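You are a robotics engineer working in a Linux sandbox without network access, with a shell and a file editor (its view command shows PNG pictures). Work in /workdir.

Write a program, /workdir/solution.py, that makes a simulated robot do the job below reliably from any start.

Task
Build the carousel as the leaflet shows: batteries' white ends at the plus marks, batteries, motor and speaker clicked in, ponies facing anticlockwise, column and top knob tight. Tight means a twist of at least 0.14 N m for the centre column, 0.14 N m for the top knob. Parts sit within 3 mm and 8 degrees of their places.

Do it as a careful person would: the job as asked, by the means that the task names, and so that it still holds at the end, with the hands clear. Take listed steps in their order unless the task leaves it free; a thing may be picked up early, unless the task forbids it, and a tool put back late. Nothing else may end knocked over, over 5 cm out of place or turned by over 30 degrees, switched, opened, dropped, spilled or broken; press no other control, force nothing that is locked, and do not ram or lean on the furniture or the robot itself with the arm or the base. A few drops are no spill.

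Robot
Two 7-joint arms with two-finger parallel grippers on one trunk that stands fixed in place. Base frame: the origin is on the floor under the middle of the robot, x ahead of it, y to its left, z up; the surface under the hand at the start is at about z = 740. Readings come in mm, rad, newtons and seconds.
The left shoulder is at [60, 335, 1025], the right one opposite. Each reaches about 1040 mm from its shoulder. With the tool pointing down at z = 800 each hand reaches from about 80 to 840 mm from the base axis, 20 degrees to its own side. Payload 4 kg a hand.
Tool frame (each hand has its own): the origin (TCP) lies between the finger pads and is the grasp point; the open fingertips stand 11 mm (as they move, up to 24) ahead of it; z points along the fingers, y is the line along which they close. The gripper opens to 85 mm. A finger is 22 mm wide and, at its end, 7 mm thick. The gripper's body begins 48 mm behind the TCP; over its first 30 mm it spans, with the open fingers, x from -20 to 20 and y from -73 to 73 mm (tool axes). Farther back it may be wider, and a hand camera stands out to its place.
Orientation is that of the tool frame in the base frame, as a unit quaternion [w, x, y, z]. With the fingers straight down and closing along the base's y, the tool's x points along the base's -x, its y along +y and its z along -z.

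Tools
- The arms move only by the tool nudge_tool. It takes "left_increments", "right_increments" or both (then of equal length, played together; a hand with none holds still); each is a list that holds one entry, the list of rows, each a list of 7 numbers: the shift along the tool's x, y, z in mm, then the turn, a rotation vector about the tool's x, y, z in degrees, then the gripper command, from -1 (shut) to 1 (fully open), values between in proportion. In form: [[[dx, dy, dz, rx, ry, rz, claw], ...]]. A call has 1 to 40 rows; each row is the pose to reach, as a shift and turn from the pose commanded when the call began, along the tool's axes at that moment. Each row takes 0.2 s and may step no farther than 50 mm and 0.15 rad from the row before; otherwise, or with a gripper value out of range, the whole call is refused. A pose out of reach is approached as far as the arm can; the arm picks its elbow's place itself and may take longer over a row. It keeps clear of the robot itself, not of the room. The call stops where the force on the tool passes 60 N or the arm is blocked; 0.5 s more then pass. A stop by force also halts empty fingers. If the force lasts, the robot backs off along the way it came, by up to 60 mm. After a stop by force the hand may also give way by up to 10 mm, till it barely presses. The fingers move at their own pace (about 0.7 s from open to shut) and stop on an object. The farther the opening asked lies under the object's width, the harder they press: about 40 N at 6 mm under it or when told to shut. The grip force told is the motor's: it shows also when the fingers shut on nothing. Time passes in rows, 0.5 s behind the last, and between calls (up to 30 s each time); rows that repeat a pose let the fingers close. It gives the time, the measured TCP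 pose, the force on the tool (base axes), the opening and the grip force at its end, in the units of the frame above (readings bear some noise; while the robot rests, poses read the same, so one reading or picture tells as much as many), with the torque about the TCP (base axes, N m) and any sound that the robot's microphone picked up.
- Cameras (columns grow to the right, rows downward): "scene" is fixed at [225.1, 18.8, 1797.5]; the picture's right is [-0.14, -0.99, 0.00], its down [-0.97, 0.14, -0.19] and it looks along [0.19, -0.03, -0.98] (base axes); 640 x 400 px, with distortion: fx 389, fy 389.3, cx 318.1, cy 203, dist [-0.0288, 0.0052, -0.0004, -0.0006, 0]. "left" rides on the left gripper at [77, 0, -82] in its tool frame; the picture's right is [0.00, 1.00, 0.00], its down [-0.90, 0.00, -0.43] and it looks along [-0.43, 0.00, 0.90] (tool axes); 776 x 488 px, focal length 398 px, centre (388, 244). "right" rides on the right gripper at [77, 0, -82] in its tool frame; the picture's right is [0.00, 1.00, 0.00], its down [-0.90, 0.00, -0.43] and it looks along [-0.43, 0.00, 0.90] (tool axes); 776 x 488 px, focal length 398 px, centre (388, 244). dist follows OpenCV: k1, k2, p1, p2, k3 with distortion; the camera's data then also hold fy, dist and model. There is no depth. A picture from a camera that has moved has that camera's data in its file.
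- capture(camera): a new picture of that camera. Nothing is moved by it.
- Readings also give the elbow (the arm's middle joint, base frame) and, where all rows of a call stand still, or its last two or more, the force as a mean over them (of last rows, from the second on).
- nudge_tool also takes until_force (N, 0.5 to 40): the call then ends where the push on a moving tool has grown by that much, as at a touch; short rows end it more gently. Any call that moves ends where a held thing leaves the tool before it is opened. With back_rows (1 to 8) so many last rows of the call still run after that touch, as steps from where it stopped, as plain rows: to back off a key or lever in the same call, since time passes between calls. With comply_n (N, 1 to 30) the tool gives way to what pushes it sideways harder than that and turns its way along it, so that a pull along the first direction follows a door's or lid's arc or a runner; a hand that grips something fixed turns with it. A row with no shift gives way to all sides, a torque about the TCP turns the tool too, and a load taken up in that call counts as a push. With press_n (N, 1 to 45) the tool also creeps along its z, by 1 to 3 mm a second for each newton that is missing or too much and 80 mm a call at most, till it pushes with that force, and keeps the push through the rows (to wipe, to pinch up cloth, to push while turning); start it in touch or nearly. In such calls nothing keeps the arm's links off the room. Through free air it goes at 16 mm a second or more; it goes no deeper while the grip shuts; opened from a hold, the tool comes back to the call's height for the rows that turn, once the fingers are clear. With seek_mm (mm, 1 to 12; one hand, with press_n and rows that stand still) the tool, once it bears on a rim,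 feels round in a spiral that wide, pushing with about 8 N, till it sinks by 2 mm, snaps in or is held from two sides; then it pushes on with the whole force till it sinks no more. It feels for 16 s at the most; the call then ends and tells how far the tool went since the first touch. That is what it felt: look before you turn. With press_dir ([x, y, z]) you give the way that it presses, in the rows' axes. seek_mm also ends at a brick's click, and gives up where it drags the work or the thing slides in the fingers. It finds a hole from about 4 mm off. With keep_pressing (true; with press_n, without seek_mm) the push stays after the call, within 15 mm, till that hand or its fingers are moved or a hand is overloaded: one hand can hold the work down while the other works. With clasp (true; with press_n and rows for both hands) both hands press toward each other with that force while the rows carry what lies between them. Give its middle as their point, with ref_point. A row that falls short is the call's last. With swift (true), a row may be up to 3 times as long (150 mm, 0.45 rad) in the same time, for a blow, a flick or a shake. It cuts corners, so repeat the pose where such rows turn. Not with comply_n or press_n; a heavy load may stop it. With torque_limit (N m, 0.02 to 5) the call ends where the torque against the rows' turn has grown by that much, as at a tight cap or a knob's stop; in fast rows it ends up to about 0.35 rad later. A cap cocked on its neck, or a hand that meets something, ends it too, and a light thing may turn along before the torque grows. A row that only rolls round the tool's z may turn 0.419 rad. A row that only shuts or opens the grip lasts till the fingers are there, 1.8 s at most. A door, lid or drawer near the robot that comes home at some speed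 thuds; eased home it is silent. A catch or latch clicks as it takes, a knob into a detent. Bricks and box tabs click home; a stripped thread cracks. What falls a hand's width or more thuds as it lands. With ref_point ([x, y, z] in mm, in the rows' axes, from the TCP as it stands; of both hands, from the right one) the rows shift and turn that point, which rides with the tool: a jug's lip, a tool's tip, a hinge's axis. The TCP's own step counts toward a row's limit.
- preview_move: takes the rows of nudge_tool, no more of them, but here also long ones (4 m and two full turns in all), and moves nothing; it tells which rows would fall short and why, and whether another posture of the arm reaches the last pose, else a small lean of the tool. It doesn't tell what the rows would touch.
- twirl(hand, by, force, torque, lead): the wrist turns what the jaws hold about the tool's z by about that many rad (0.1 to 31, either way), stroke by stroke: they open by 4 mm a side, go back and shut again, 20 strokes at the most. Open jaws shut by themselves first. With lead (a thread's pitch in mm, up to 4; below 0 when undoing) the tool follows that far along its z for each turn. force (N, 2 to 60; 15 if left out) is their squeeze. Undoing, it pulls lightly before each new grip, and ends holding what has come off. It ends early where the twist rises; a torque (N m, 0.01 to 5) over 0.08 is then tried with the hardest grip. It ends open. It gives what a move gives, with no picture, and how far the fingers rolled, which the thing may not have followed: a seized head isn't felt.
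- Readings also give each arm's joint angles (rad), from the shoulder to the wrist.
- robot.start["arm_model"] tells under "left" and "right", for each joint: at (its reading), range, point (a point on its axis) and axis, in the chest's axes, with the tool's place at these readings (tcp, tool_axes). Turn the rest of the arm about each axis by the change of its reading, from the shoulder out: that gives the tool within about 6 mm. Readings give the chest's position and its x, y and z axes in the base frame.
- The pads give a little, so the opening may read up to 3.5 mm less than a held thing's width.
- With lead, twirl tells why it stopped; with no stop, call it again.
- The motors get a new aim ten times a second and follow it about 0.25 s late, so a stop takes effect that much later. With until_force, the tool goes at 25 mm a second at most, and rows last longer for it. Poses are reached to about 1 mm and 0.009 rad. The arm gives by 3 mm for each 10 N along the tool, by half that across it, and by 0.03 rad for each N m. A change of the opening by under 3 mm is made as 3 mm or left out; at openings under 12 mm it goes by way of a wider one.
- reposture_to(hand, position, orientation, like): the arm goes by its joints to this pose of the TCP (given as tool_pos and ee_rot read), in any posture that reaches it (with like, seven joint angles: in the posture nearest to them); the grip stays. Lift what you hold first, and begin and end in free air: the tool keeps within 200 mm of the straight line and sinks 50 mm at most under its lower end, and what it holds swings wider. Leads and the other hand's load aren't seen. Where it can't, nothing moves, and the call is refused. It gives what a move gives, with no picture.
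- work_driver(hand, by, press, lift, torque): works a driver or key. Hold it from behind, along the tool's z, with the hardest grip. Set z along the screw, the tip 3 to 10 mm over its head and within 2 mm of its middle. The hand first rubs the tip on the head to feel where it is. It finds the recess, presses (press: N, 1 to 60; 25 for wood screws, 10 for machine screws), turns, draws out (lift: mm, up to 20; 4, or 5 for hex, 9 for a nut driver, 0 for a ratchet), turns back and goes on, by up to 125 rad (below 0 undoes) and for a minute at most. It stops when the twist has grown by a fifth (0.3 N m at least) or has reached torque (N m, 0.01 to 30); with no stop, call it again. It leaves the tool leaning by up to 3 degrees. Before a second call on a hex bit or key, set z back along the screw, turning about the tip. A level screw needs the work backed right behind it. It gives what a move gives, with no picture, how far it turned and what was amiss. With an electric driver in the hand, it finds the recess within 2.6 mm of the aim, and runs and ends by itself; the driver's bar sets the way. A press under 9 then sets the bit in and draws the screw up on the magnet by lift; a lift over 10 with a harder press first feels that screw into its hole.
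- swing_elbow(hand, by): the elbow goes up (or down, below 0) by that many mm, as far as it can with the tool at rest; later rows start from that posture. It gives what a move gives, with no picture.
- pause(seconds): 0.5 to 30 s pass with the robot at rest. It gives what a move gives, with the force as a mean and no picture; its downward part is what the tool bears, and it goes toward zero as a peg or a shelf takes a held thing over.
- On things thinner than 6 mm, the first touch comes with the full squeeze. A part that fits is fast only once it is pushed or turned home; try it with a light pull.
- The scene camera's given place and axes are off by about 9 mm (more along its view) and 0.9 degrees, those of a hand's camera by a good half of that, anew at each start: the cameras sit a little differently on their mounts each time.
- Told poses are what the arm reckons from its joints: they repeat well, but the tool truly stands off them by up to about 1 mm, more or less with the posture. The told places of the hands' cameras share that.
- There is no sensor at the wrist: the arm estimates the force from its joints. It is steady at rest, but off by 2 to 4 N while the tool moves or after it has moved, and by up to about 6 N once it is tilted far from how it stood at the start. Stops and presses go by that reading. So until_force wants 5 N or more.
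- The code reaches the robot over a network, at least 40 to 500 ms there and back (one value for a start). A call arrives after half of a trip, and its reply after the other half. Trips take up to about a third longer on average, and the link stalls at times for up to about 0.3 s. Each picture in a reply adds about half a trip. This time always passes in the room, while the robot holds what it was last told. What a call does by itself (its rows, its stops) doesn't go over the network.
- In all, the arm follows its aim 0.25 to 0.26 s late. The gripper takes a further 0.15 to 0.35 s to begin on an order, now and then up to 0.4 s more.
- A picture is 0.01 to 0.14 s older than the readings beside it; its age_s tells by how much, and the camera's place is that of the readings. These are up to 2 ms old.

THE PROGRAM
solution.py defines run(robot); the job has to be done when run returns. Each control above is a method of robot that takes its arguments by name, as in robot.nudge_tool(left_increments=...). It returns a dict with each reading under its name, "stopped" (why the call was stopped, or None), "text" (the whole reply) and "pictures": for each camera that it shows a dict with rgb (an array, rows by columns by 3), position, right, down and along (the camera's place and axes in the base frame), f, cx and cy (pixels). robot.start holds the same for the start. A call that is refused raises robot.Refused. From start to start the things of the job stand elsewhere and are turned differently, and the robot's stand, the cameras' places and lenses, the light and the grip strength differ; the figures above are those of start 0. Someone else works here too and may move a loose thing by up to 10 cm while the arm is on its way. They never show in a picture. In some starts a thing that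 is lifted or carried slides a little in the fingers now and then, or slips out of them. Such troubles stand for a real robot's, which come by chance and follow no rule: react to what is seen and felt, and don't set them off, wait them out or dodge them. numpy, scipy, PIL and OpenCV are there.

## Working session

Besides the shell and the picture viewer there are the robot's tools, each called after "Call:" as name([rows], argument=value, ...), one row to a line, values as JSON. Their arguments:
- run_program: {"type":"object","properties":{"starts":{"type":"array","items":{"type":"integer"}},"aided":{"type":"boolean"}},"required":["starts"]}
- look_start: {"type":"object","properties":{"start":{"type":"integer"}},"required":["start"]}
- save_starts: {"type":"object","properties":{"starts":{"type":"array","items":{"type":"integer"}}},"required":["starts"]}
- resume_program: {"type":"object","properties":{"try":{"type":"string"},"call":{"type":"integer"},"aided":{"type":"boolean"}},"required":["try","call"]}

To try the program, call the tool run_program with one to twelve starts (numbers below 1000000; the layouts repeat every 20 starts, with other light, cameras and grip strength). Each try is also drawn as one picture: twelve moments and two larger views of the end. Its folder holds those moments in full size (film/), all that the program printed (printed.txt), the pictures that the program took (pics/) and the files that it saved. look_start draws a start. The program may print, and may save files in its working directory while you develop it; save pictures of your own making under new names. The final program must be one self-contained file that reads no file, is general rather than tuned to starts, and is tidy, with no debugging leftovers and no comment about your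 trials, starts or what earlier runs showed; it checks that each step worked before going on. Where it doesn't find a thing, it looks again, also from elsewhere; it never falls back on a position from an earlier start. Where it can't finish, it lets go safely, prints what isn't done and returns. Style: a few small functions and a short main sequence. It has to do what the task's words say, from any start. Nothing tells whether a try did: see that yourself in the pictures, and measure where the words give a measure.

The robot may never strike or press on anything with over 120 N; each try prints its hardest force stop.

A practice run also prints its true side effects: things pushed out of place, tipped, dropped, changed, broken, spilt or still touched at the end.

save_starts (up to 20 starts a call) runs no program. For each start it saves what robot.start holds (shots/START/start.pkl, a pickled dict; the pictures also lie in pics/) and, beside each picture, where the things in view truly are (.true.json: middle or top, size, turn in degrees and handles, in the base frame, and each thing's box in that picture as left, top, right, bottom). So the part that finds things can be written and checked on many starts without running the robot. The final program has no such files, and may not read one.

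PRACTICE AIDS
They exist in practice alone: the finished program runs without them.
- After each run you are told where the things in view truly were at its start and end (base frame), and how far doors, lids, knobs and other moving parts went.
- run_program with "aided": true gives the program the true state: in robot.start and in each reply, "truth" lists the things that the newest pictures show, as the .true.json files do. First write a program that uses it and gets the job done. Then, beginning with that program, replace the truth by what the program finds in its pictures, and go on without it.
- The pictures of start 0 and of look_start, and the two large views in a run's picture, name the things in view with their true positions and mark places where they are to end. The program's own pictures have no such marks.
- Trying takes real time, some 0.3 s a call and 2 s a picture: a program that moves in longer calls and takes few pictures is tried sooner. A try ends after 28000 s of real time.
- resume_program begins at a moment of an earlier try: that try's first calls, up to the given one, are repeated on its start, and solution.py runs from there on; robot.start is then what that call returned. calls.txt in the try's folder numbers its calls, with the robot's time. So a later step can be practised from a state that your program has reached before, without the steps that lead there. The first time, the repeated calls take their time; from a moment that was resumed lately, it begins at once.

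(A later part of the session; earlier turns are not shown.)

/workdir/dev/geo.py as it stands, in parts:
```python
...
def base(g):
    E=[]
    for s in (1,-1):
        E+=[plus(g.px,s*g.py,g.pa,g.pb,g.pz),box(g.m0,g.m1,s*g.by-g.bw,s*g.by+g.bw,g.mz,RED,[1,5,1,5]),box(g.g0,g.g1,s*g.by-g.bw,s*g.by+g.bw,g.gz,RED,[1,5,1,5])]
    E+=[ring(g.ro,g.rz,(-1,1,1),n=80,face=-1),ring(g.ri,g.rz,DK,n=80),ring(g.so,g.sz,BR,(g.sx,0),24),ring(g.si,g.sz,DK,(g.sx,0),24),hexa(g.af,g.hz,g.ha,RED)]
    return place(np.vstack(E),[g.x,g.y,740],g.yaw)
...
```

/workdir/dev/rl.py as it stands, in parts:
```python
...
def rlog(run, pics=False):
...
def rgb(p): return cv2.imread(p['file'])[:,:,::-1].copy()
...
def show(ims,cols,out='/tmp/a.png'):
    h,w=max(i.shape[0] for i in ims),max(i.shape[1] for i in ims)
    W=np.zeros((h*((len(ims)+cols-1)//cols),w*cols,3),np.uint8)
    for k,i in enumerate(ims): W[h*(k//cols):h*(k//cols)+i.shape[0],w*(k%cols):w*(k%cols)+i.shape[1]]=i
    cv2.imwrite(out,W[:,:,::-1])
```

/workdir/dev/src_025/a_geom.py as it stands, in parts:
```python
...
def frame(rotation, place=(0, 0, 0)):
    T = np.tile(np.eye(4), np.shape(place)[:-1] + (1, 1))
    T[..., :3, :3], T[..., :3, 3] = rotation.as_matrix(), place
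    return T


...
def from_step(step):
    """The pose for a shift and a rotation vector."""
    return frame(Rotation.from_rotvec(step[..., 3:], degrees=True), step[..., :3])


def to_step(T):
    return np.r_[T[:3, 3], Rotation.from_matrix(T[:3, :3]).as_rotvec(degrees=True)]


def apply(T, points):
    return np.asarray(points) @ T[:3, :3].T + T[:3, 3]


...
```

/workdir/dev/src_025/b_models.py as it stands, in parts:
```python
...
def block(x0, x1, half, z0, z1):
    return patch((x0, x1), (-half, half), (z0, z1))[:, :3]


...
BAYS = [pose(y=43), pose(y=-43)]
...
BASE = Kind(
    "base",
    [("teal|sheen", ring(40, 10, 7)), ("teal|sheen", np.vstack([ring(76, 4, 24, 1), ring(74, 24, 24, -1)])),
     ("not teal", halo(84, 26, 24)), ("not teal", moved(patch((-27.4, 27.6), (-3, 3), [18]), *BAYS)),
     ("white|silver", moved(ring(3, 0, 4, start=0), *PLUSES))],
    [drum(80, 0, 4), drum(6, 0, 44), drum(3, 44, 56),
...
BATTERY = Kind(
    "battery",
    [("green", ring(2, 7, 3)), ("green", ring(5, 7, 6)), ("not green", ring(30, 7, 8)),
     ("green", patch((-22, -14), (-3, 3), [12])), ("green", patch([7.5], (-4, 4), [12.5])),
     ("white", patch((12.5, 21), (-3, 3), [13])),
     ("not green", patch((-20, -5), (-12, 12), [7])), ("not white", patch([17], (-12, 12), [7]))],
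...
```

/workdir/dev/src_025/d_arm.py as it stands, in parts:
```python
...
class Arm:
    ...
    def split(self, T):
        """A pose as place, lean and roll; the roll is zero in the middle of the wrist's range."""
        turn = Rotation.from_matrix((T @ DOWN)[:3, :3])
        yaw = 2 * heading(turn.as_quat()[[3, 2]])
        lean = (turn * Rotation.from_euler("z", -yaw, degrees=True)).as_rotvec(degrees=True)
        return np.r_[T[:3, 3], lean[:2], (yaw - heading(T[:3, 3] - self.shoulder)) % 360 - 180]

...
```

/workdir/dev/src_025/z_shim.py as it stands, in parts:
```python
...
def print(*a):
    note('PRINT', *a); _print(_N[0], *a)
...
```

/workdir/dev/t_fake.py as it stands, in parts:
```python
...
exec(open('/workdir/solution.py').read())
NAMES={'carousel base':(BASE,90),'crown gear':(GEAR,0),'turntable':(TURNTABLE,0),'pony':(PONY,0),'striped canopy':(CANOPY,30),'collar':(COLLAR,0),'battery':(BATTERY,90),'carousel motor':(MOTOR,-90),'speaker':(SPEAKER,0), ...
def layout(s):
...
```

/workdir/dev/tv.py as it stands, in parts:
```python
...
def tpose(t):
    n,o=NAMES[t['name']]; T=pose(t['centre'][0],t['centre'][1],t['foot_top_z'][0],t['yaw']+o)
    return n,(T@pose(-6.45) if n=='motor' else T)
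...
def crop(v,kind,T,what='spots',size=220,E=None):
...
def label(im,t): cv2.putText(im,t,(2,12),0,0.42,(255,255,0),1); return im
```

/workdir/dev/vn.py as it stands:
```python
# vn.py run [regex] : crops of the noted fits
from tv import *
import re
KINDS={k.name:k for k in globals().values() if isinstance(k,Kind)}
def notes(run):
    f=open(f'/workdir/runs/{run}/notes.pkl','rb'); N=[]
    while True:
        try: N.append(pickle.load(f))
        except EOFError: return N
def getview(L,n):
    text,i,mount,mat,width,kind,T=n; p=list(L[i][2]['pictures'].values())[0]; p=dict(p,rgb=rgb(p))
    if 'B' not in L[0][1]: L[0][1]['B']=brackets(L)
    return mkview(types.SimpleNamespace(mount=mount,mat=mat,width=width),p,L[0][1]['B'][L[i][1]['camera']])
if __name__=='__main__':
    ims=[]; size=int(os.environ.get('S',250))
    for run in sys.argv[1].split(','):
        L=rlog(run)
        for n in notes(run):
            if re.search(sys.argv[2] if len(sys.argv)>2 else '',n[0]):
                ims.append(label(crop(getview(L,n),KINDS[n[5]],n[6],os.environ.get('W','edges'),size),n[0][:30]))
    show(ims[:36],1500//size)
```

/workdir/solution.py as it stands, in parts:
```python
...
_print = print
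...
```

View /tmp/a.png

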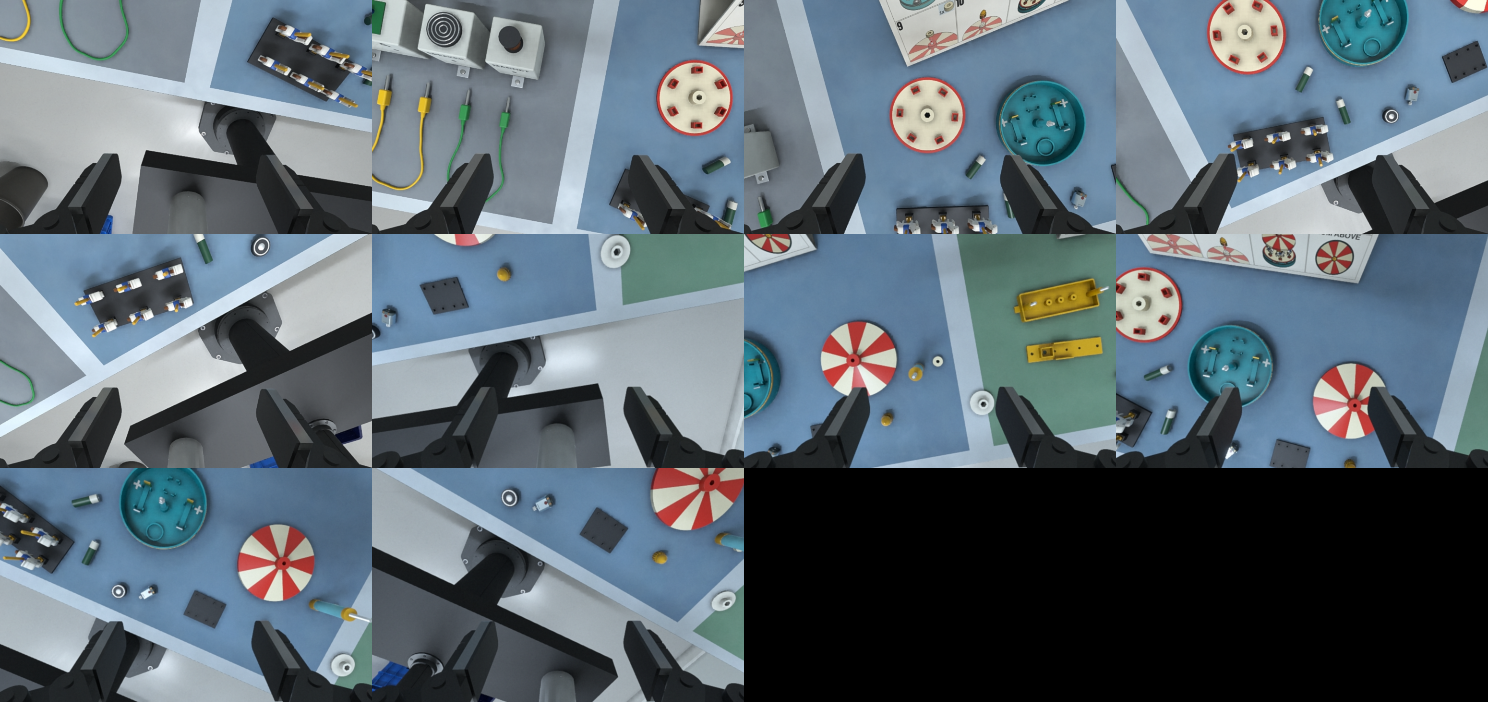

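```bash
cd /workdir/dev; free -g | head -2; grep -h -E "insert battery|plan battery|PRINT" ../runs/025_start{0,5,9,10,13,154}/notes.txt | cut -c1-140; python - <<'EOF'
from vn import *
run='025_start6'; L=rlog(run); N=notes(run); ims=[]
for n in N:
    if ' hold battery' in n[0] and n[1] in (51,56,75,85):
        v=getview(L,n); base=[m for m in N if m[1]==n[1] and m[5]=='base'][-1][6]
        ims.append(label(crop(v,BATTERY,n[6],'edges',370),n[0][:30]))
        k=replace(BASE,solids=[apply(BAYS[n[1]>60],block(-30,30,12,5,20))])
        ims.append(label(crop(v,k,base,'edges',370),n[0][:30]))
        print(n[1],(inv(base)@n[6])[:3,3],[(t['name'],t['centre'],t['yaw'],t['tilt']) for t in L[n[1]][2]['truth'] if t['name'] in('battery','carousel base')],apply(n[6],(0,0,7)),base[:3,3])
show(ims,4)
EOF
```

```text
               total        used        free      shared  buff/cache   available
Mem:               3           0           3           0           0           3
  39 plan battery left 1.46 True [ 478. -186.  767.    0.   -0.  -50.] [550. -16. 775.  -0.   0.  36.]
  53 insert battery (0, 0) [ 0.16 -0.66  2.93] False z 10.73
  60 plan battery right 11.00 False [ 471. -377.  767.   -0.    0.    6.] [500.  80. 767.  -0.  -0.  78.]
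  75 plan battery left 0.64 True [500.  80. 767.   0.   0. -29.] [ 552. -103.  775.    0.    0.   42.]
  97 insert battery (0, 0) [-0.03 -0.37  3.32] False z 11.12
  39 plan battery left 3.24 True [ 326. -250.  767.    0.   -0.  -55.] [594.  63. 775.  -0.   0.  29.]
  53 insert battery (0, 0) [-0.51 -0.24  3.4 ] False z 11.20
  60 plan battery left 4.47 True [ 457. -128.  767.   -0.   -0. -135.] [592. 148. 775.  -0.   0.  21.]
  72 insert battery (0, 0) [-0.28 -0.18  3.48] False z 11.29
  39 plan battery left 1.48 True [504. 144. 767.   0.  -0. -97.] [639. 199. 775.  -0.   0.  20.]
  53 insert battery (0, 0) [0.26 0.19 4.02] False z 11.82
  60 plan battery left 3.92 True [ 492. -202.  767.   -0.    0.  117.] [650. 112. 775.  -0.   0.  27.]
  72 insert battery (0, 0) [ 0.24 -0.24  3.14] False z 10.94
  39 plan battery left 0.68 True [366. 117. 767.   0.   0.  10.] [661. 204. 775.   0.   0. -53.]
  53 insert battery (0, 0) [-0.09  0.28  4.4 ] False z 12.20
  60 plan battery right 5.48 True [ 548. -316.  768.    4.   -0.   86.] [584. 165. 776.   4.   2.  71.]
  74 insert battery (0, 0) [0.33 0.69 3.84] False z 11.63
  39 plan battery left 3.11 True [ 376. -139.  767.    0.   -0. -103.] [531. 103. 775.   0.   0.  16.]
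  53 insert battery (0, 0) [-0.24  0.07  3.47] True z 11.27
  58 plan battery left 45.60 True [470. -50. 768.  -7.  -4. -16.] [542. 189. 776.  -1.  -8.   7.]
  70 insert battery (0, 0) [-0.09  0.16  3.55] False z 11.36
  52 plan battery left 1.59 True [ 454. -171.  767.   -0.    0.   56.] [660. 117. 775.   0.   0.  18.]
  67 insert battery (0, 0) [ 0.19 -0.03  3.  ] False z 10.80
  74 plan battery left 5.43 True [ 465. -232.  767.   -0.   -0. -127.] [658.  32. 775.   0.   0.  25.]
  86 insert battery (0, 0) [0.49 0.43 4.17] False z 11.98
 468 PRINT The carousel is built.
51 [ 0.15 42.18 35.05] [('carousel base', [681.0, 76.0, 768.0], 80.0, 0), ('battery', [508.0, -292.0, 747.0], 8.0, 0), ('battery', [674.0, 34.0, 782.0], 80.0, 1)] [674.1   34.26 782.05] [681.43  75.79 740.  ]
56 [-0.5  42.12 34.46] [('carousel base', [681.0, 76.0, 768.0], 80.0, 0), ('battery', [508.0, -292.0, 747.0], 8.0, 0), ('battery', [675.0, 34.0, 782.0], 80.0, 1)] [674.59  34.07 781.46] [681.25  75.66 740.  ]
75 [  1.14 -42.7   32.95] [('carousel base', [682.0, 75.0, 768.0], 81.0, 0), ('battery', [689.0, 118.0, 781.0], 81.0, 1), ('battery', [675.0, 33.0, 755.0], 81.0, 1)] [688.34 118.31 779.95] [682.05  76.02 740.  ]
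85 [ -0.13 -43.05  33.51] [('carousel base', [682.0, 75.0, 768.0], 81.0, 0), ('battery', [692.0, 118.0, 785.0], 81.0, 5), ('battery', [675.0, 33.0, 755.0], 81.0, 2)] [689.48 118.56 780.51] [682.11  76.15 740.  ]
```

View /tmp/a.png

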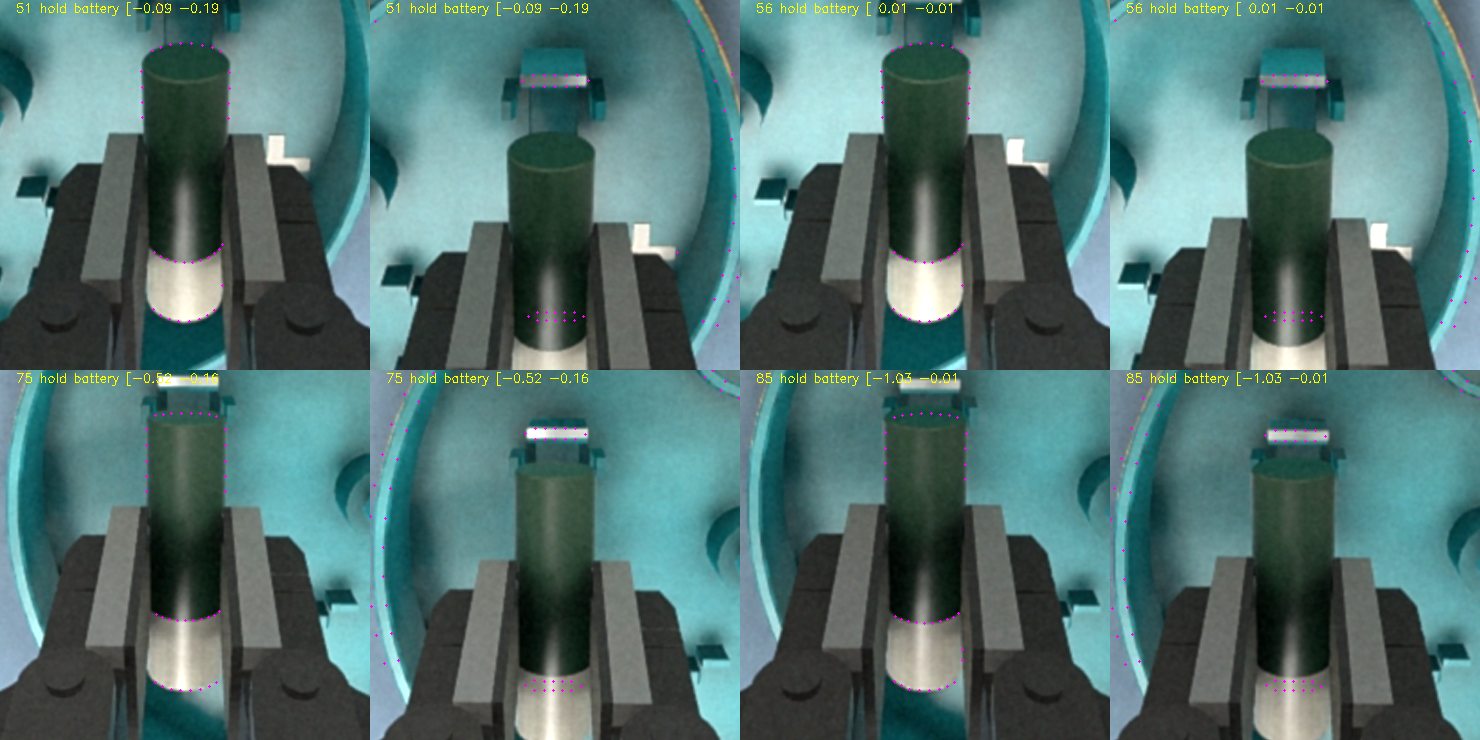

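```bash
cd /workdir/dev; cat > t_bat.py <<'EOF'
from vn import *
for run in sorted(sum([glob.glob('/workdir/runs/'+g) for g in sys.argv[1].split(',')],[])):
    run=run.split('/')[-1]
    try: L=rlog(run); N=notes(run)
    except Exception as e: print(run,e); continue
    for l in open(f'/workdir/runs/{run}/notes.txt'):
        if 'insert battery' not in l: continue
        i=int(l.split()[0]); h=[n for n in N if n[1]<i and ' hold ' in n[0]][-1]; b=[n for n in N if n[1]<i and n[5]=='base'][-1]
        out=[]
        for j in (h[1],i-1,i):
            tr=L[j][2].get('truth',[]); B=[tpose(t)[1] for t in tr if t['name']=='carousel base']
            if not B: out.append(None); continue
            t=max([t for t in tr if t['name']=='battery'],key=lambda t:t['centre'][2]); out.append((apply(inv(B[0]),t['centre']).round(1),t['tilt']))
        v=getview(L,h)
        print(run,i,l.split()[-1],'est',apply(inv(b[6])@h[6],(0,0,7)).round(1),'cam',round((inv(b[6])@v.camera)[0,3]),out)
EOF
python t_bat.py '025*,020*'
```

```text
020_start0 53 11.80 est [-0.8 43.6 42.9] cam 71 [(array([-1., 44., 42.]), 1), (array([ 0., 43., 30.]), 1), (array([ 0., 43., 19.]), 1)]
020_start0 87 11.30 est [  0.5 -42.3  41.2] cam 73 [(array([  0., -43.,  41.]), 3), (array([  0., -43.,  29.]), 3), (array([  0., -43.,  18.]), 3)]
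020_start2 87 12.90 est [ 0.4 42.6 41.3] cam 72 [(array([-0.5, 43. , 41. ]), 105), (array([-1.5, 44. , 30. ]), 105), (array([ 0.2, 43. , 19. ]), 105)]
020_start2 107 11.65 est [  0.7 -43.6  40.9] cam 87 [(array([ -1.2, -44. ,  40. ]), 1), (array([ -1.2, -43. ,  30. ]), 1), (array([  0.5, -43. ,  18. ]), 1)]
020_start4 53 11.30 est [-1.2 41.2 39.3] cam 83 [(array([ 1., 41., 42.]), 1), (array([ 1., 43., 30.]), 1), (array([ 0., 43., 19.]), 1)]
020_start4 72 11.50 est [ -2.5 -42.9  39.2] cam 81 [(array([ -1., -44.,  42.]), 1), (array([  0., -44.,  30.]), 1), (array([  0., -43.,  18.]), 1)]
020_start5 53 10.80 est [ 1.2 43.9 41.5] cam -80 [(array([ 1.5, 44. , 42. ]), 1), (array([ 1.5, 43. , 30. ]), 1), (array([-0.5, 43. , 18. ]), 1)]
020_start5 72 11.40 est [  0.4 -42.3  42.1] cam -81 [(array([ -0.5, -43. ,  43. ]), 2), (array([  0.5, -43. ,  30. ]), 2), (array([ -0.5, -43. ,  19. ]), 2)]
020_start6 79 11.20 est [ 0.  42.6 41.2] cam -79 [(array([-0.4, 42.6, 41. ]), 1), (array([-0.4, 42.6, 29. ]), 0), (array([-0.6, 43.6, 18. ]), 0)]
020_start6 98 16.20 est [  0.8 -43.5  39.5] cam -48 [(array([  1.6, -43.4,  40. ]), 1), (array([ -0.4, -43.7,  30. ]), 1), (array([  0.6, -43.6,  24. ]), 7)]
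020_start6 103 13.68 est [ -0.5 -43.2  42.5] cam -50 [(array([ -0.6, -42.8,  43. ]), 7), (array([ -0.4, -43.7,  31. ]), 7), (array([ -0.4, -43.7,  21. ]), 7)]
020_start7 53 10.90 est [-0.6 44.3 41.1] cam 80 [(array([ 0., 44., 41.]), 1), (array([ 0., 43., 31.]), 1), (array([ 0., 43., 19.]), 1)]
020_start7 70 10.90 est [  0.2 -43.3  42.2] cam 80 [(array([  0., -44.,  42.]), 2), (array([  0., -44.,  30.]), 2), (array([  0., -43.,  18.]), 2)]
025_start0 53 10.73 est [-0.  41.6 41.2] cam 72 [(array([ 0., 42., 42.]), 1), (array([ 0., 45., 30.]), 1), (array([ 0., 43., 18.]), 1)]
025_start0 97 11.12 est [ -0.8 -42.9  42.8] cam 71 [(array([ -1., -43.,  43.]), 2), (array([ -1., -43.,  29.]), 1), (array([  0., -44.,  18.]), 2)]
025_start10 53 12.20 est [-0.5 43.8 42.4] cam 75 [(array([-0.7, 43.4, 42. ]), 1), (array([-0.7, 43.4, 30. ]), 1), (array([-0.7, 43.4, 19. ]), 1)]
025_start10 74 11.63 est [ -0.3 -40.9  39.4] cam -66 [(array([ -0.7, -41.6,  39. ]), 1), (array([ -0.2, -43. ,  30. ]), 1), (array([ -0.2, -43. ,  19. ]), 1)]
025_start13 53 11.27 est [ 0.2 42.3 43. ] cam -73 [(array([ 0.2, 43.6, 43. ]), 1), (array([ 1.2, 43.7, 30. ]), 1), (array([-0.6, 43.6, 18. ]), 1)]
025_start13 70 11.36 est [  1. -43.  41.] cam -58 [(array([ -0.3, -42.6,  41. ]), 9), (array([ -1.3, -42.7,  30. ]), 8), (array([  0.4, -42.6,  18. ]), 8)]
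025_start154 67 10.80 est [ 0.4 41.4 42.9] cam 77 [(array([ 0.6, 41. , 43. ]), 7), (array([ 0.5, 43. , 30. ]), 7), (array([-0.5, 43. , 18. ]), 7)]
025_start154 86 11.98 est [  0.4 -42.7  41.9] cam 77 [(array([ -0.5, -43. ,  41. ]), 1), (array([ -1.5, -44.1,  29. ]), 0), (array([  0.3, -44. ,  18. ]), 0)]
025_start5 53 11.20 est [-0.7 44.5 43. ] cam -82 [(array([-0.5, 44. , 43. ]), 2), (array([ 0.5, 43. , 30. ]), 2), (array([ 0.5, 43. , 19. ]), 2)]
025_start5 72 11.29 est [  0.8 -41.5  41.3] cam -81 [(array([  1.5, -42.1,  41. ]), 0), (array([  0.5, -44. ,  29. ]), 1), (array([ -0.5, -43. ,  18. ]), 0)]
025_start6 53 17.09 est [ 0.1 42.2 42. ] cam -78 [(array([-0.4, 42.6, 42. ]), 1), (array([-0.6, 43.6, 30. ]), 1), (array([-0.6, 43.6, 24. ]), 1)]
025_start6 58 12.29 est [-0.5 42.1 41.5] cam -79 [(array([-1.4, 42.4, 42. ]), 1), (array([-0.6, 43.6, 30. ]), 1), (array([-0.6, 43.6, 19. ]), 1)]
025_start6 77 15.74 est [  1.1 -42.7  39.9] cam -49 [(array([ -0.2, -43.6,  41. ]), 1), (array([ -2. , -44.9,  31. ]), 1), (array([ -1.2, -43.7,  24. ]), 4)]
025_start6 82 14.83 est [  0.7 -42.9  40.3] cam -50 [(array([ -1.2, -43.7,  43. ]), 4), (array([ -2.2, -43.9,  32. ]), 2), (array([ -2.2, -43.9,  25. ]), 4)]
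025_start6 87 14.18 est [  0.1 -43.   40.5] cam -54 [(array([ -3.2, -44. ,  45. ]), 5), (array([ -3.2, -44. ,  34. ]), 3), (array([ -4.3, -43.2,  25. ]), 4)]
025_start6 125 12.17 est [  0.1 -38.1  42. ] cam -78 [(array([ -0.3, -38.6,  42. ]), 10), (array([ -1.4, -43.9,  29. ]), 9), (array([  0.4, -42.6,  19. ]), 10)]
025_start9 53 11.82 est [ 0.3 42.5 41.9] cam 71 [(array([-0.6, 42.3, 41. ]), 0), (array([-0.5, 43.3, 29. ]), 1), (array([-0.5, 43.3, 19. ]), 1)]
025_start9 72 10.94 est [ -0.8 -43.2  41. ] cam 71 [(array([ -1.5, -43.1,  41. ]), 2), (array([ -0.4, -42.2,  30. ]), 2), (array([ -0.5, -43.2,  18. ]), 2)]
```

```bash
cd /workdir/dev; cat > t_pre.py <<'EOF'
from vn import *
def tool(r,s): return frame(Rotation.from_quat(np.roll(r[s+'_ee_rot'],-1)),r[s+'_tool_pos'])
E=[]
for run in sorted(sum([glob.glob('/workdir/runs/'+g) for g in sys.argv[1].split(',')],[])):
    run=run.split('/')[-1]; L=rlog(run)
    for l in open(f'/workdir/runs/{run}/notes.txt'):
        if ' insert ' not in l: continue
        i=int(l.split()[0]); s=[k for k in L[i][1] if 'incr' in k][0].split('_')[0]; out=[]
        for j in (i-3,i-1):
            if L[j][0]!='nudge_tool': continue
            goal=tool([x for x in L[:j] if s+'_tool_pos' in x[2]][-1][2],s)@from_step(np.array(L[j][1][s+'_increments'][0][-1][:6]))
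            out.append(to_step(inv(goal)@tool(L[j][2],s)))
        E.append(out[-1])
        if len(sys.argv)>2 and sys.argv[2] in l: print(run,l[:30],l.split()[-1],*out)
E=np.array(E); print(len(E),E.mean(0),E.std(0),abs(E).max(0))
EOF
python t_pre.py '025*' battery; grep -h "insert" ../runs/025_start{6,154}/notes.txt | cut -c1-90
```

```text
025_start0   53 insert battery (0, 0) [ 0 10.73 [ 0.4   0.84  0.7  -0.    0.23  0.28] [ 0.16 -0.74  0.17 -0.   -0.08 -0.35]
025_start0   97 insert battery (0, 0) [-0 11.12 [-1.09 -0.23 -0.6  -0.11  0.11  0.32] [-0.34  0.07  1.08  0.45  0.03 -0.21]
025_start10   53 insert battery (0, 0) [-0 12.20 [-0.37 -0.4  -0.2   0.03  0.26 -0.08] [-0.03 -0.36 -0.1   0.14 -0.28  0.03]
025_start10   74 insert battery (0, 0) [0. 11.63 [-1.08  0.57  2.6   0.03 -0.09  0.24] [-0.25  0.25  0.15  0.1   0.21  0.03]
025_start13   53 insert battery (0, 0) [-0 11.27 [-0.37  0.13 -1.1   0.24  0.1  -0.09] [-0.08 -0.27  0.03  0.2   0.09  0.15]
025_start13   70 insert battery (0, 0) [-0 11.36 [-0.72  0.36 -0.29  0.46 -0.21 -0.17] [ 0.39 -0.33 -0.2  -0.28  0.12  0.  ]
025_start154   67 insert battery (0, 0) [ 0 10.80 [ 0.22  0.71 -1.1   0.12  0.23  0.03] [ 0.58 -0.19  0.1  -0.01  0.   -0.15]
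025_start154   86 insert battery (0, 0) [0. 11.98 [ 0.03  0.24 -0.2   0.23 -0.   -0.03] [-0.13 -0.43  0.23 -0.36  0.02 -0.07]
025_start5   53 insert battery (0, 0) [-0 11.20 [ 2.02  1.43 -1.2   0.35 -0.11  0.32] [-0.1  -0.06 -0.3  -0.02  0.17  0.2 ]
025_start5   72 insert battery (0, 0) [-0 11.29 [ 0.01  0.32  0.4   0.   -0.11 -0.05] [ 0.23 -0.31  0.11  0.22  0.14  0.03]
025_start6   53 insert battery (0, 0) [-0 17.09 [ 0.34 -0.09  0.   -0.02 -0.23 -0.12] [-0.28 -0.15  0.41 -0.07  0.48  0.08]
025_start6   58 insert battery (0, 0) [-0 12.29 [ 0.51 -0.88  0.21 -0.02 -0.21  0.08] [-0.6  -0.13  0.11 -0.19  0.46  0.09]
025_start6   77 insert battery (0, 0) [ 0 15.74 [-1.12 -0.08  1.64 -0.27  0.09 -0.25] [ 0.42 -0.54  0.19 -0.03  0.06 -0.02]
025_start6   82 insert battery (0, 0) [ 0 14.83 [ 0.1   0.04 -0.2  -0.02  0.17 -0.02] [-0.17 -0.26  0.52  0.04 -0.37  0.18]
025_start6   87 insert battery (0.8, 0) [ 14.18 [ 0.23 -0.11  0.2   0.    0.11 -0.16] [-0.35 -0.49  0.1  -0.01  0.07 -0.17]
025_start6  125 insert battery (0, 0) [-0 12.17 [-0.27 -0.86 -0.4   0.09 -0.24 -0.05] [ 0.47 -0.01  0.82 -0.16  0.48 -0.21]
025_start9   53 insert battery (0, 0) [0. 11.82 [ 0.19  0.58  0.1   0.12 -0.11 -0.05] [ 0.07 -0.08  0.38 -0.12  0.04 -0.  ]
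025_start9   72 insert battery (0, 0) [ 0 10.94 [-1.61 -0.57  1.2  -0.11 -0.12 -0.19] [ 0.17 -0.24 -0.24  0.2  -0.06  0.11]
68 [ 0.01 -0.03 -0.13 -0.    0.02  0.  ] [0.39 0.42 1.03 0.17 0.18 0.15] [0.96 0.99 7.79 0.45 0.48 0.35]
  53 insert battery (0, 0) [-0.15 -0.31  9.29] False z 17.09
  58 insert battery (0, 0) [-0.27  0.12  4.49] False z 12.29
  77 insert battery (0, 0) [ 0.04 -0.05  7.92] False z 15.74
  82 insert battery (0, 0) [ 0.19 -0.24  7.06] False z 14.83
  87 insert battery (0.8, 0) [ 0.56 -0.46  6.23] False z 14.18
 125 insert battery (0, 0) [-0.25 -0.48  4.37] False z 12.17
 144 insert speaker (0, 0) [-0.78  0.03  0.68] False z 4.68
 165 insert motor (0, 0) [-0.15 -0.01  1.78] False z 5.78
 190 insert crown gear (0, 0) [-0.01  0.05 -0.41] False z 14.59
 210 insert turntable (0, 0) [ 0.09 -0.23 -0.06] False z 29.94
 253 insert centre column (0, 0) [ 0.6  -0.32  5.78] False z 51.78
 311 insert pony (0, 0) [ 0.88 -0.58  0.53] False z 34.53
 328 insert pony (0, 0) [ 0.51 -1.04  0.01] False z 34.00
 345 insert pony (0, 0) [ 0.9  -1.24 -0.18] False z 33.82
 362 insert pony (0, 0) [ 0.65 -0.36  9.65] False z 43.66
 367 insert pony (0, 0) [ 0.79  0.1  -0.02] False z 33.98
 384 insert pony (0, 0) [ 0.34 -0.47  0.11] False z 34.11
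 402 insert pony (0, 0) [ 0.23 -0.36  0.24] False z 34.26
 422 insert canopy (0, 0) [ 0.1  -0.12 -0.69] False z 111.32
 440 insert collar (0, 0) [-0.33  0.42 -0.45] False z 151.60
  67 insert battery (0, 0) [ 0.19 -0.03  3.  ] False z 10.80
  86 insert battery (0, 0) [0.49 0.43 4.17] False z 11.98
 105 insert speaker (0, 0) [ 0.23 -0.43  1.92] False z 5.92
 123 insert motor (0, 0) [ 0.39 -0.67  2.2 ] False z 6.19
 147 insert crown gear (0, 0) [ 0.15 -0.03 -0.47] False z 14.53
 167 insert turntable (0, 0) [ 0.36 -0.15 -0.59] False z 29.41
 210 insert centre column (0, 0) [ 0.46 -0.35  4.31] False z 50.31
 249 insert pony (0, 0) [ 0.9  -0.34 -0.26] False z 33.75
 267 insert pony (0, 0) [0.26 0.23 0.2 ] False z 34.21
 284 insert pony (0, 0) [ 0.03 -0.65 -0.73] False z 33.26
 301 insert pony (0, 0) [ 0.79 -0.34 -0.54] False z 33.46
 318 insert pony (0, 0) [ 0.76 -0.22  0.1 ] False z 34.10
 336 insert pony (0, 0) [ 0.75 -0.1  -1.1 ] False z 32.90
 364 insert canopy (0, 0) [ 0.29 -0.02 -0.49] False z 111.51
 381 insert collar (0, 0) [-0.04  0.16  0.21] False z 152.23
 422 insert top knob (0, 0) [-0.89 -0.14  5.11] False z 165.11
```

```bash
cd /workdir/dev; cat > t_mom.py <<'EOF'
from vn import *
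def tool(r,s): return frame(Rotation.from_quat(np.roll(r[s+'_ee_rot'],-1)),r[s+'_tool_pos'])
for run in sorted(sum([glob.glob('/workdir/runs/'+g) for g in sys.argv[1].split(',')],[])):
    run=run.split('/')[-1]; L=rlog(run)
    for l in open(f'/workdir/runs/{run}/notes.txt'):
        if ' insert '+sys.argv[2] not in l: continue
        i=int(l.split()[0]); s=[k for k in L[i][1] if 'incr' in k][0].split('_')[0]; R=tool(L[i][2],s)[:3,:3]
        f=lambda j,k: np.array(L[j][2][s+'_'+k])@R
        print(run,i,l.split()[-1],f(i-1,'contact_force'),f(i,'contact_force'),f(i-1,'moment'),f(i,'moment')-f(i-1,'moment'))
EOF
python t_mom.py '025*,020_start6' battery
```

```text
020_start6 79 11.20 [ 0.46 -0.89  0.  ] [-0.92  0.56  1.1 ] [-0.22 -0.02 -0.08] [ 0.22  0.21 -0.08]
020_start6 98 16.20 [-0.25 -0.77  0.04] [ 0.44 -0.53  1.24] [-0.37  0.05 -0.1 ] [ 0.18  0.02 -0.06]
020_start6 103 13.68 [ 0.37  0.2  -1.35] [-0.09 -1.05 -1.26] [-0.22  0.1  -0.12] [ 0.06 -0.   -0.17]
025_start0 53 10.73 [-0.91 -0.89  0.4 ] [-0.41 -1.    0.8 ] [ 0.03  0.18 -0.1 ] [ 0.03 -0.06  0.1 ]
025_start0 97 11.12 [ 0.71 -0.8  -0.7 ] [ 0.7  0.1 -0.8] [ 0.02  0.05 -0.04] [ 0.06 -0.06 -0.01]
025_start10 53 12.20 [ 1.11 -0.03  0.6 ] [ 0.42  0.3  -2.1 ] [-0.12 -0.14  0.05] [ 0.19  0.12 -0.2 ]
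025_start10 74 11.63 [ 1.4  -0.58 -0.41] [ 0.39 -1.4  -1.07] [ 0.04 -0.2   0.06] [-0.16  0.21 -0.23]
025_start13 53 11.27 [-0.95 -0.36  1.71] [-1.43  0.43  3.21] [ 0.14  0.05 -0.07] [-0.11  0.03 -0.03]
025_start13 70 11.36 [ 0.07 -0.26  1.32] [-2.03 -0.71  1.12] [-0.03 -0.07 -0.19] [0.08 0.27 0.1 ]
025_start154 67 10.80 [ 0.68 -0.72  0.  ] [-0.29  0.31  0.1 ] [-0.24 -0.08 -0.05] [ 0.27  0.04 -0.02]
025_start154 86 11.98 [-1.3   0.05 -0.2 ] [-0.72 -0.58  1.1 ] [-0.21  0.19 -0.09] [ 0.08 -0.03 -0.07]
025_start5 53 11.20 [-0.78 -0.64  0.89] [-2.73  0.58  0.28] [0.06 0.34 0.08] [ 0.05  0.   -0.07]
025_start5 72 11.29 [-1.21  0.37 -0.18] [-1.79  0.26  1.43] [0.15 0.2  0.04] [ 0.03 -0.01  0.03]
025_start6 53 17.09 [-0.07  0.21  0.7 ] [-0.31 -0.66 -0.3 ] [-0.07  0.05  0.13] [-0.18 -0.03 -0.21]
025_start6 58 12.29 [-0.62 -0.1  -0.11] [ 0.48 -0.79 -0.9 ] [-0.11  0.23 -0.15] [-0.1  -0.24  0.06]
025_start6 77 15.74 [ 0.58  0.21 -0.06] [0.1  0.16 0.54] [-0.1   0.02 -0.15] [-0.12  0.18  0.01]
025_start6 82 14.83 [0.06 0.9  0.01] [ 0.64  1.23 -0.48] [-0.11  0.03 -0.12] [ 0.18  0.02 -0.04]
025_start6 87 14.18 [ 1.87 -0.12  0.36] [0.21 0.24 0.75] [-0.12 -0.05 -0.17] [-0.1   0.34  0.06]
025_start6 125 12.17 [ 0.34  0.24 -0.81] [-1.21  0.12 -0.48] [-0.16  0.1  -0.1 ] [ 0.08  0.13 -0.07]
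025_start9 53 11.82 [-0.35  3.28 -0.19] [ 2.23  1.75 -0.3 ] [ 0.4   0.11 -0.16] [-0.22 -0.32 -0.05]
025_start9 72 10.94 [0.67 0.27 1.1 ] [2.83 0.7  2.12] [-0.02 -0.13 -0.01] [ 0.16 -0.35 -0.04]
```

```bash
cd /workdir/dev; cat rl.py; cat > replay.py <<'EOF'
# replay.py run : runs solution.py against the logged replies of a run
from rl import *
import sys, resource, time, cProfile, pstats
os.makedirs('/tmp/fake',exist_ok=True); os.chdir('/tmp/fake')
exec(compile(open(sys.argv[2] if len(sys.argv)>2 else '/workdir/solution.py').read(),'sol','exec'))
L=rlog(sys.argv[1])
class Replay:
    class Refused(Exception): pass
    def __init__(s): s.start=L[0][2]; s.i=0
    def __getattr__(s,name):
        def call(**kw):
            s.i+=1; n,k,r=L[s.i]; assert n==name,(s.i,n,name)
            return dict(r,pictures={c:dict(p,rgb=rgb(p)) for c,p in r['pictures'].items()}) if n=='capture' else r
        return call
pr=cProfile.Profile(); pr.enable()
try: run(Replay())
except (AssertionError,IndexError) as e: _print('diverged',e)
pr.disable(); pstats.Stats(pr).sort_stats('cumtime').print_stats(32); _print(resource.getrusage(0).ru_maxrss/1e3,'MB')
EOF
python replay.py 025_start154 | cut -c1-130
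```

```text
import pickle, glob, numpy as np, cv2, os
np.set_printoptions(precision=2,suppress=True,linewidth=200)
def rlog(run, pics=False):
    L=[]; f=open(f'/workdir/runs/{run}/log.pkl','rb')
    while True:
        try: L.append(pickle.load(f))
        except EOFError: break
    files=sorted(glob.glob(f'/workdir/runs/{run}/pics/*.png'),key=lambda f:int(f.split('/')[-1].split('_')[0]))
    rest=[x for x in files if '/000_' not in x]
    for i,(n,kw,r) in enumerate(L):
        if not isinstance(r,dict): continue
        for c,p in r['pictures'].items():
            p['file']=f'/workdir/runs/{run}/pics/000_{c}.png' if i==0 else (rest.pop(0) if rest else None)
            if pics: p['rgb']=rgb(p)
    return L
def rgb(p): return cv2.imread(p['file'])[:,:,::-1].copy()
def extra(r): return [l for l in r['text'].split('\n') if not l.startswith(('t:','left_','right_','chest')) and 'allow a turn' not in l] if isinstance(r,dict) else r
def show(ims,cols,out='/tmp/a.png'):
    h,w=max(i.shape[0] for i in ims),max(i.shape[1] for i in ims)
    W=np.zeros((h*((len(ims)+cols-1)//cols),w*cols,3),np.uint8)
    for k,i in enumerate(ims): W[h*(k//cols):h*(k//cols)+i.shape[0],w*(k%cols):w*(k%cols)+i.shape[1]]=i
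    cv2.imwrite(out,W[:,:,::-1])
468 The carousel is built.
         23002114 function calls (22989867 primitive calls) in 64.535 seconds

   Ordered by: cumulative time
   List reduced from 441 to 32 due to restriction <32>

   ncalls  tottime  percall  cumtime  percall filename:lineno(function)
        1    0.000    0.000   64.536   64.536 sol:1476(run)
        1    0.000    0.000   64.535   64.535 sol:1422(run)
       20    0.000    0.000   64.534    3.227 sol:1411(persist)
     2937    0.711    0.000   41.274    0.014 sol:517(rate)
    15626    4.388    0.000   40.884    0.003 sol:502(spot_match)
       16    0.001    0.000   38.201    2.388 sol:1356(fit_part)
       16    0.001    0.000   32.076    2.005 sol:1336(fetch)
        1    0.002    0.002   25.828   25.828 sol:1387(get_ready)
        2    0.000    0.000   23.892   11.946 sol:943(survey)
      217    0.504    0.002   23.743    0.109 sol:558(detect)
        2    0.001    0.001   23.269   11.635 sol:927(take_stock)
       27    0.004    0.000   23.090    0.855 sol:1037(inspect)
      276    0.010    0.000   23.090    0.084 sol:917(search)
        2    0.000    0.000   18.689    9.344 sol:1017(sight_all_round)
    32621    9.087    0.000   18.145    0.001 sol:460(project)
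        2    0.080    0.040   17.827    8.913 sol:575(detect_fallen)
   514225    9.676    0.000    9.880    0.000 sol:58(apply)
26397/15956    5.012    0.000    8.869    0.001 sol:485(match)
       20    0.000    0.000    8.251    0.413 sol:1150(plan_step)
       36    0.007    0.000    8.249    0.229 sol:1131(plan_fitting)
       68    0.321    0.005    8.071    0.119 sol:1097(plan_move)
   391255    5.720    0.000    5.720    0.000 {method 'reduce' of 'numpy.ufunc' objects}
       67    0.002    0.000    5.111    0.076 sol:902(view_from)
    25956    0.296    0.000    4.972    0.000 sol:1086(pose_cost)
      115    0.006    0.000    4.848    0.042 sol:874(cross)
      105    0.001    0.000    4.789    0.046 sol:894(travel)
       51    0.007    0.000    4.702    0.092 sol:1133(onward)
    19721    0.621    0.000    4.554    0.000 sol:478(cells)
      506    0.019    0.000    3.944    0.008 sol:724(path)
       53    0.002    0.000    3.820    0.072 sol:1005(sight)
       16    0.001    0.000    3.578    0.224 sol:1240(insert)


1974.78 MB
```

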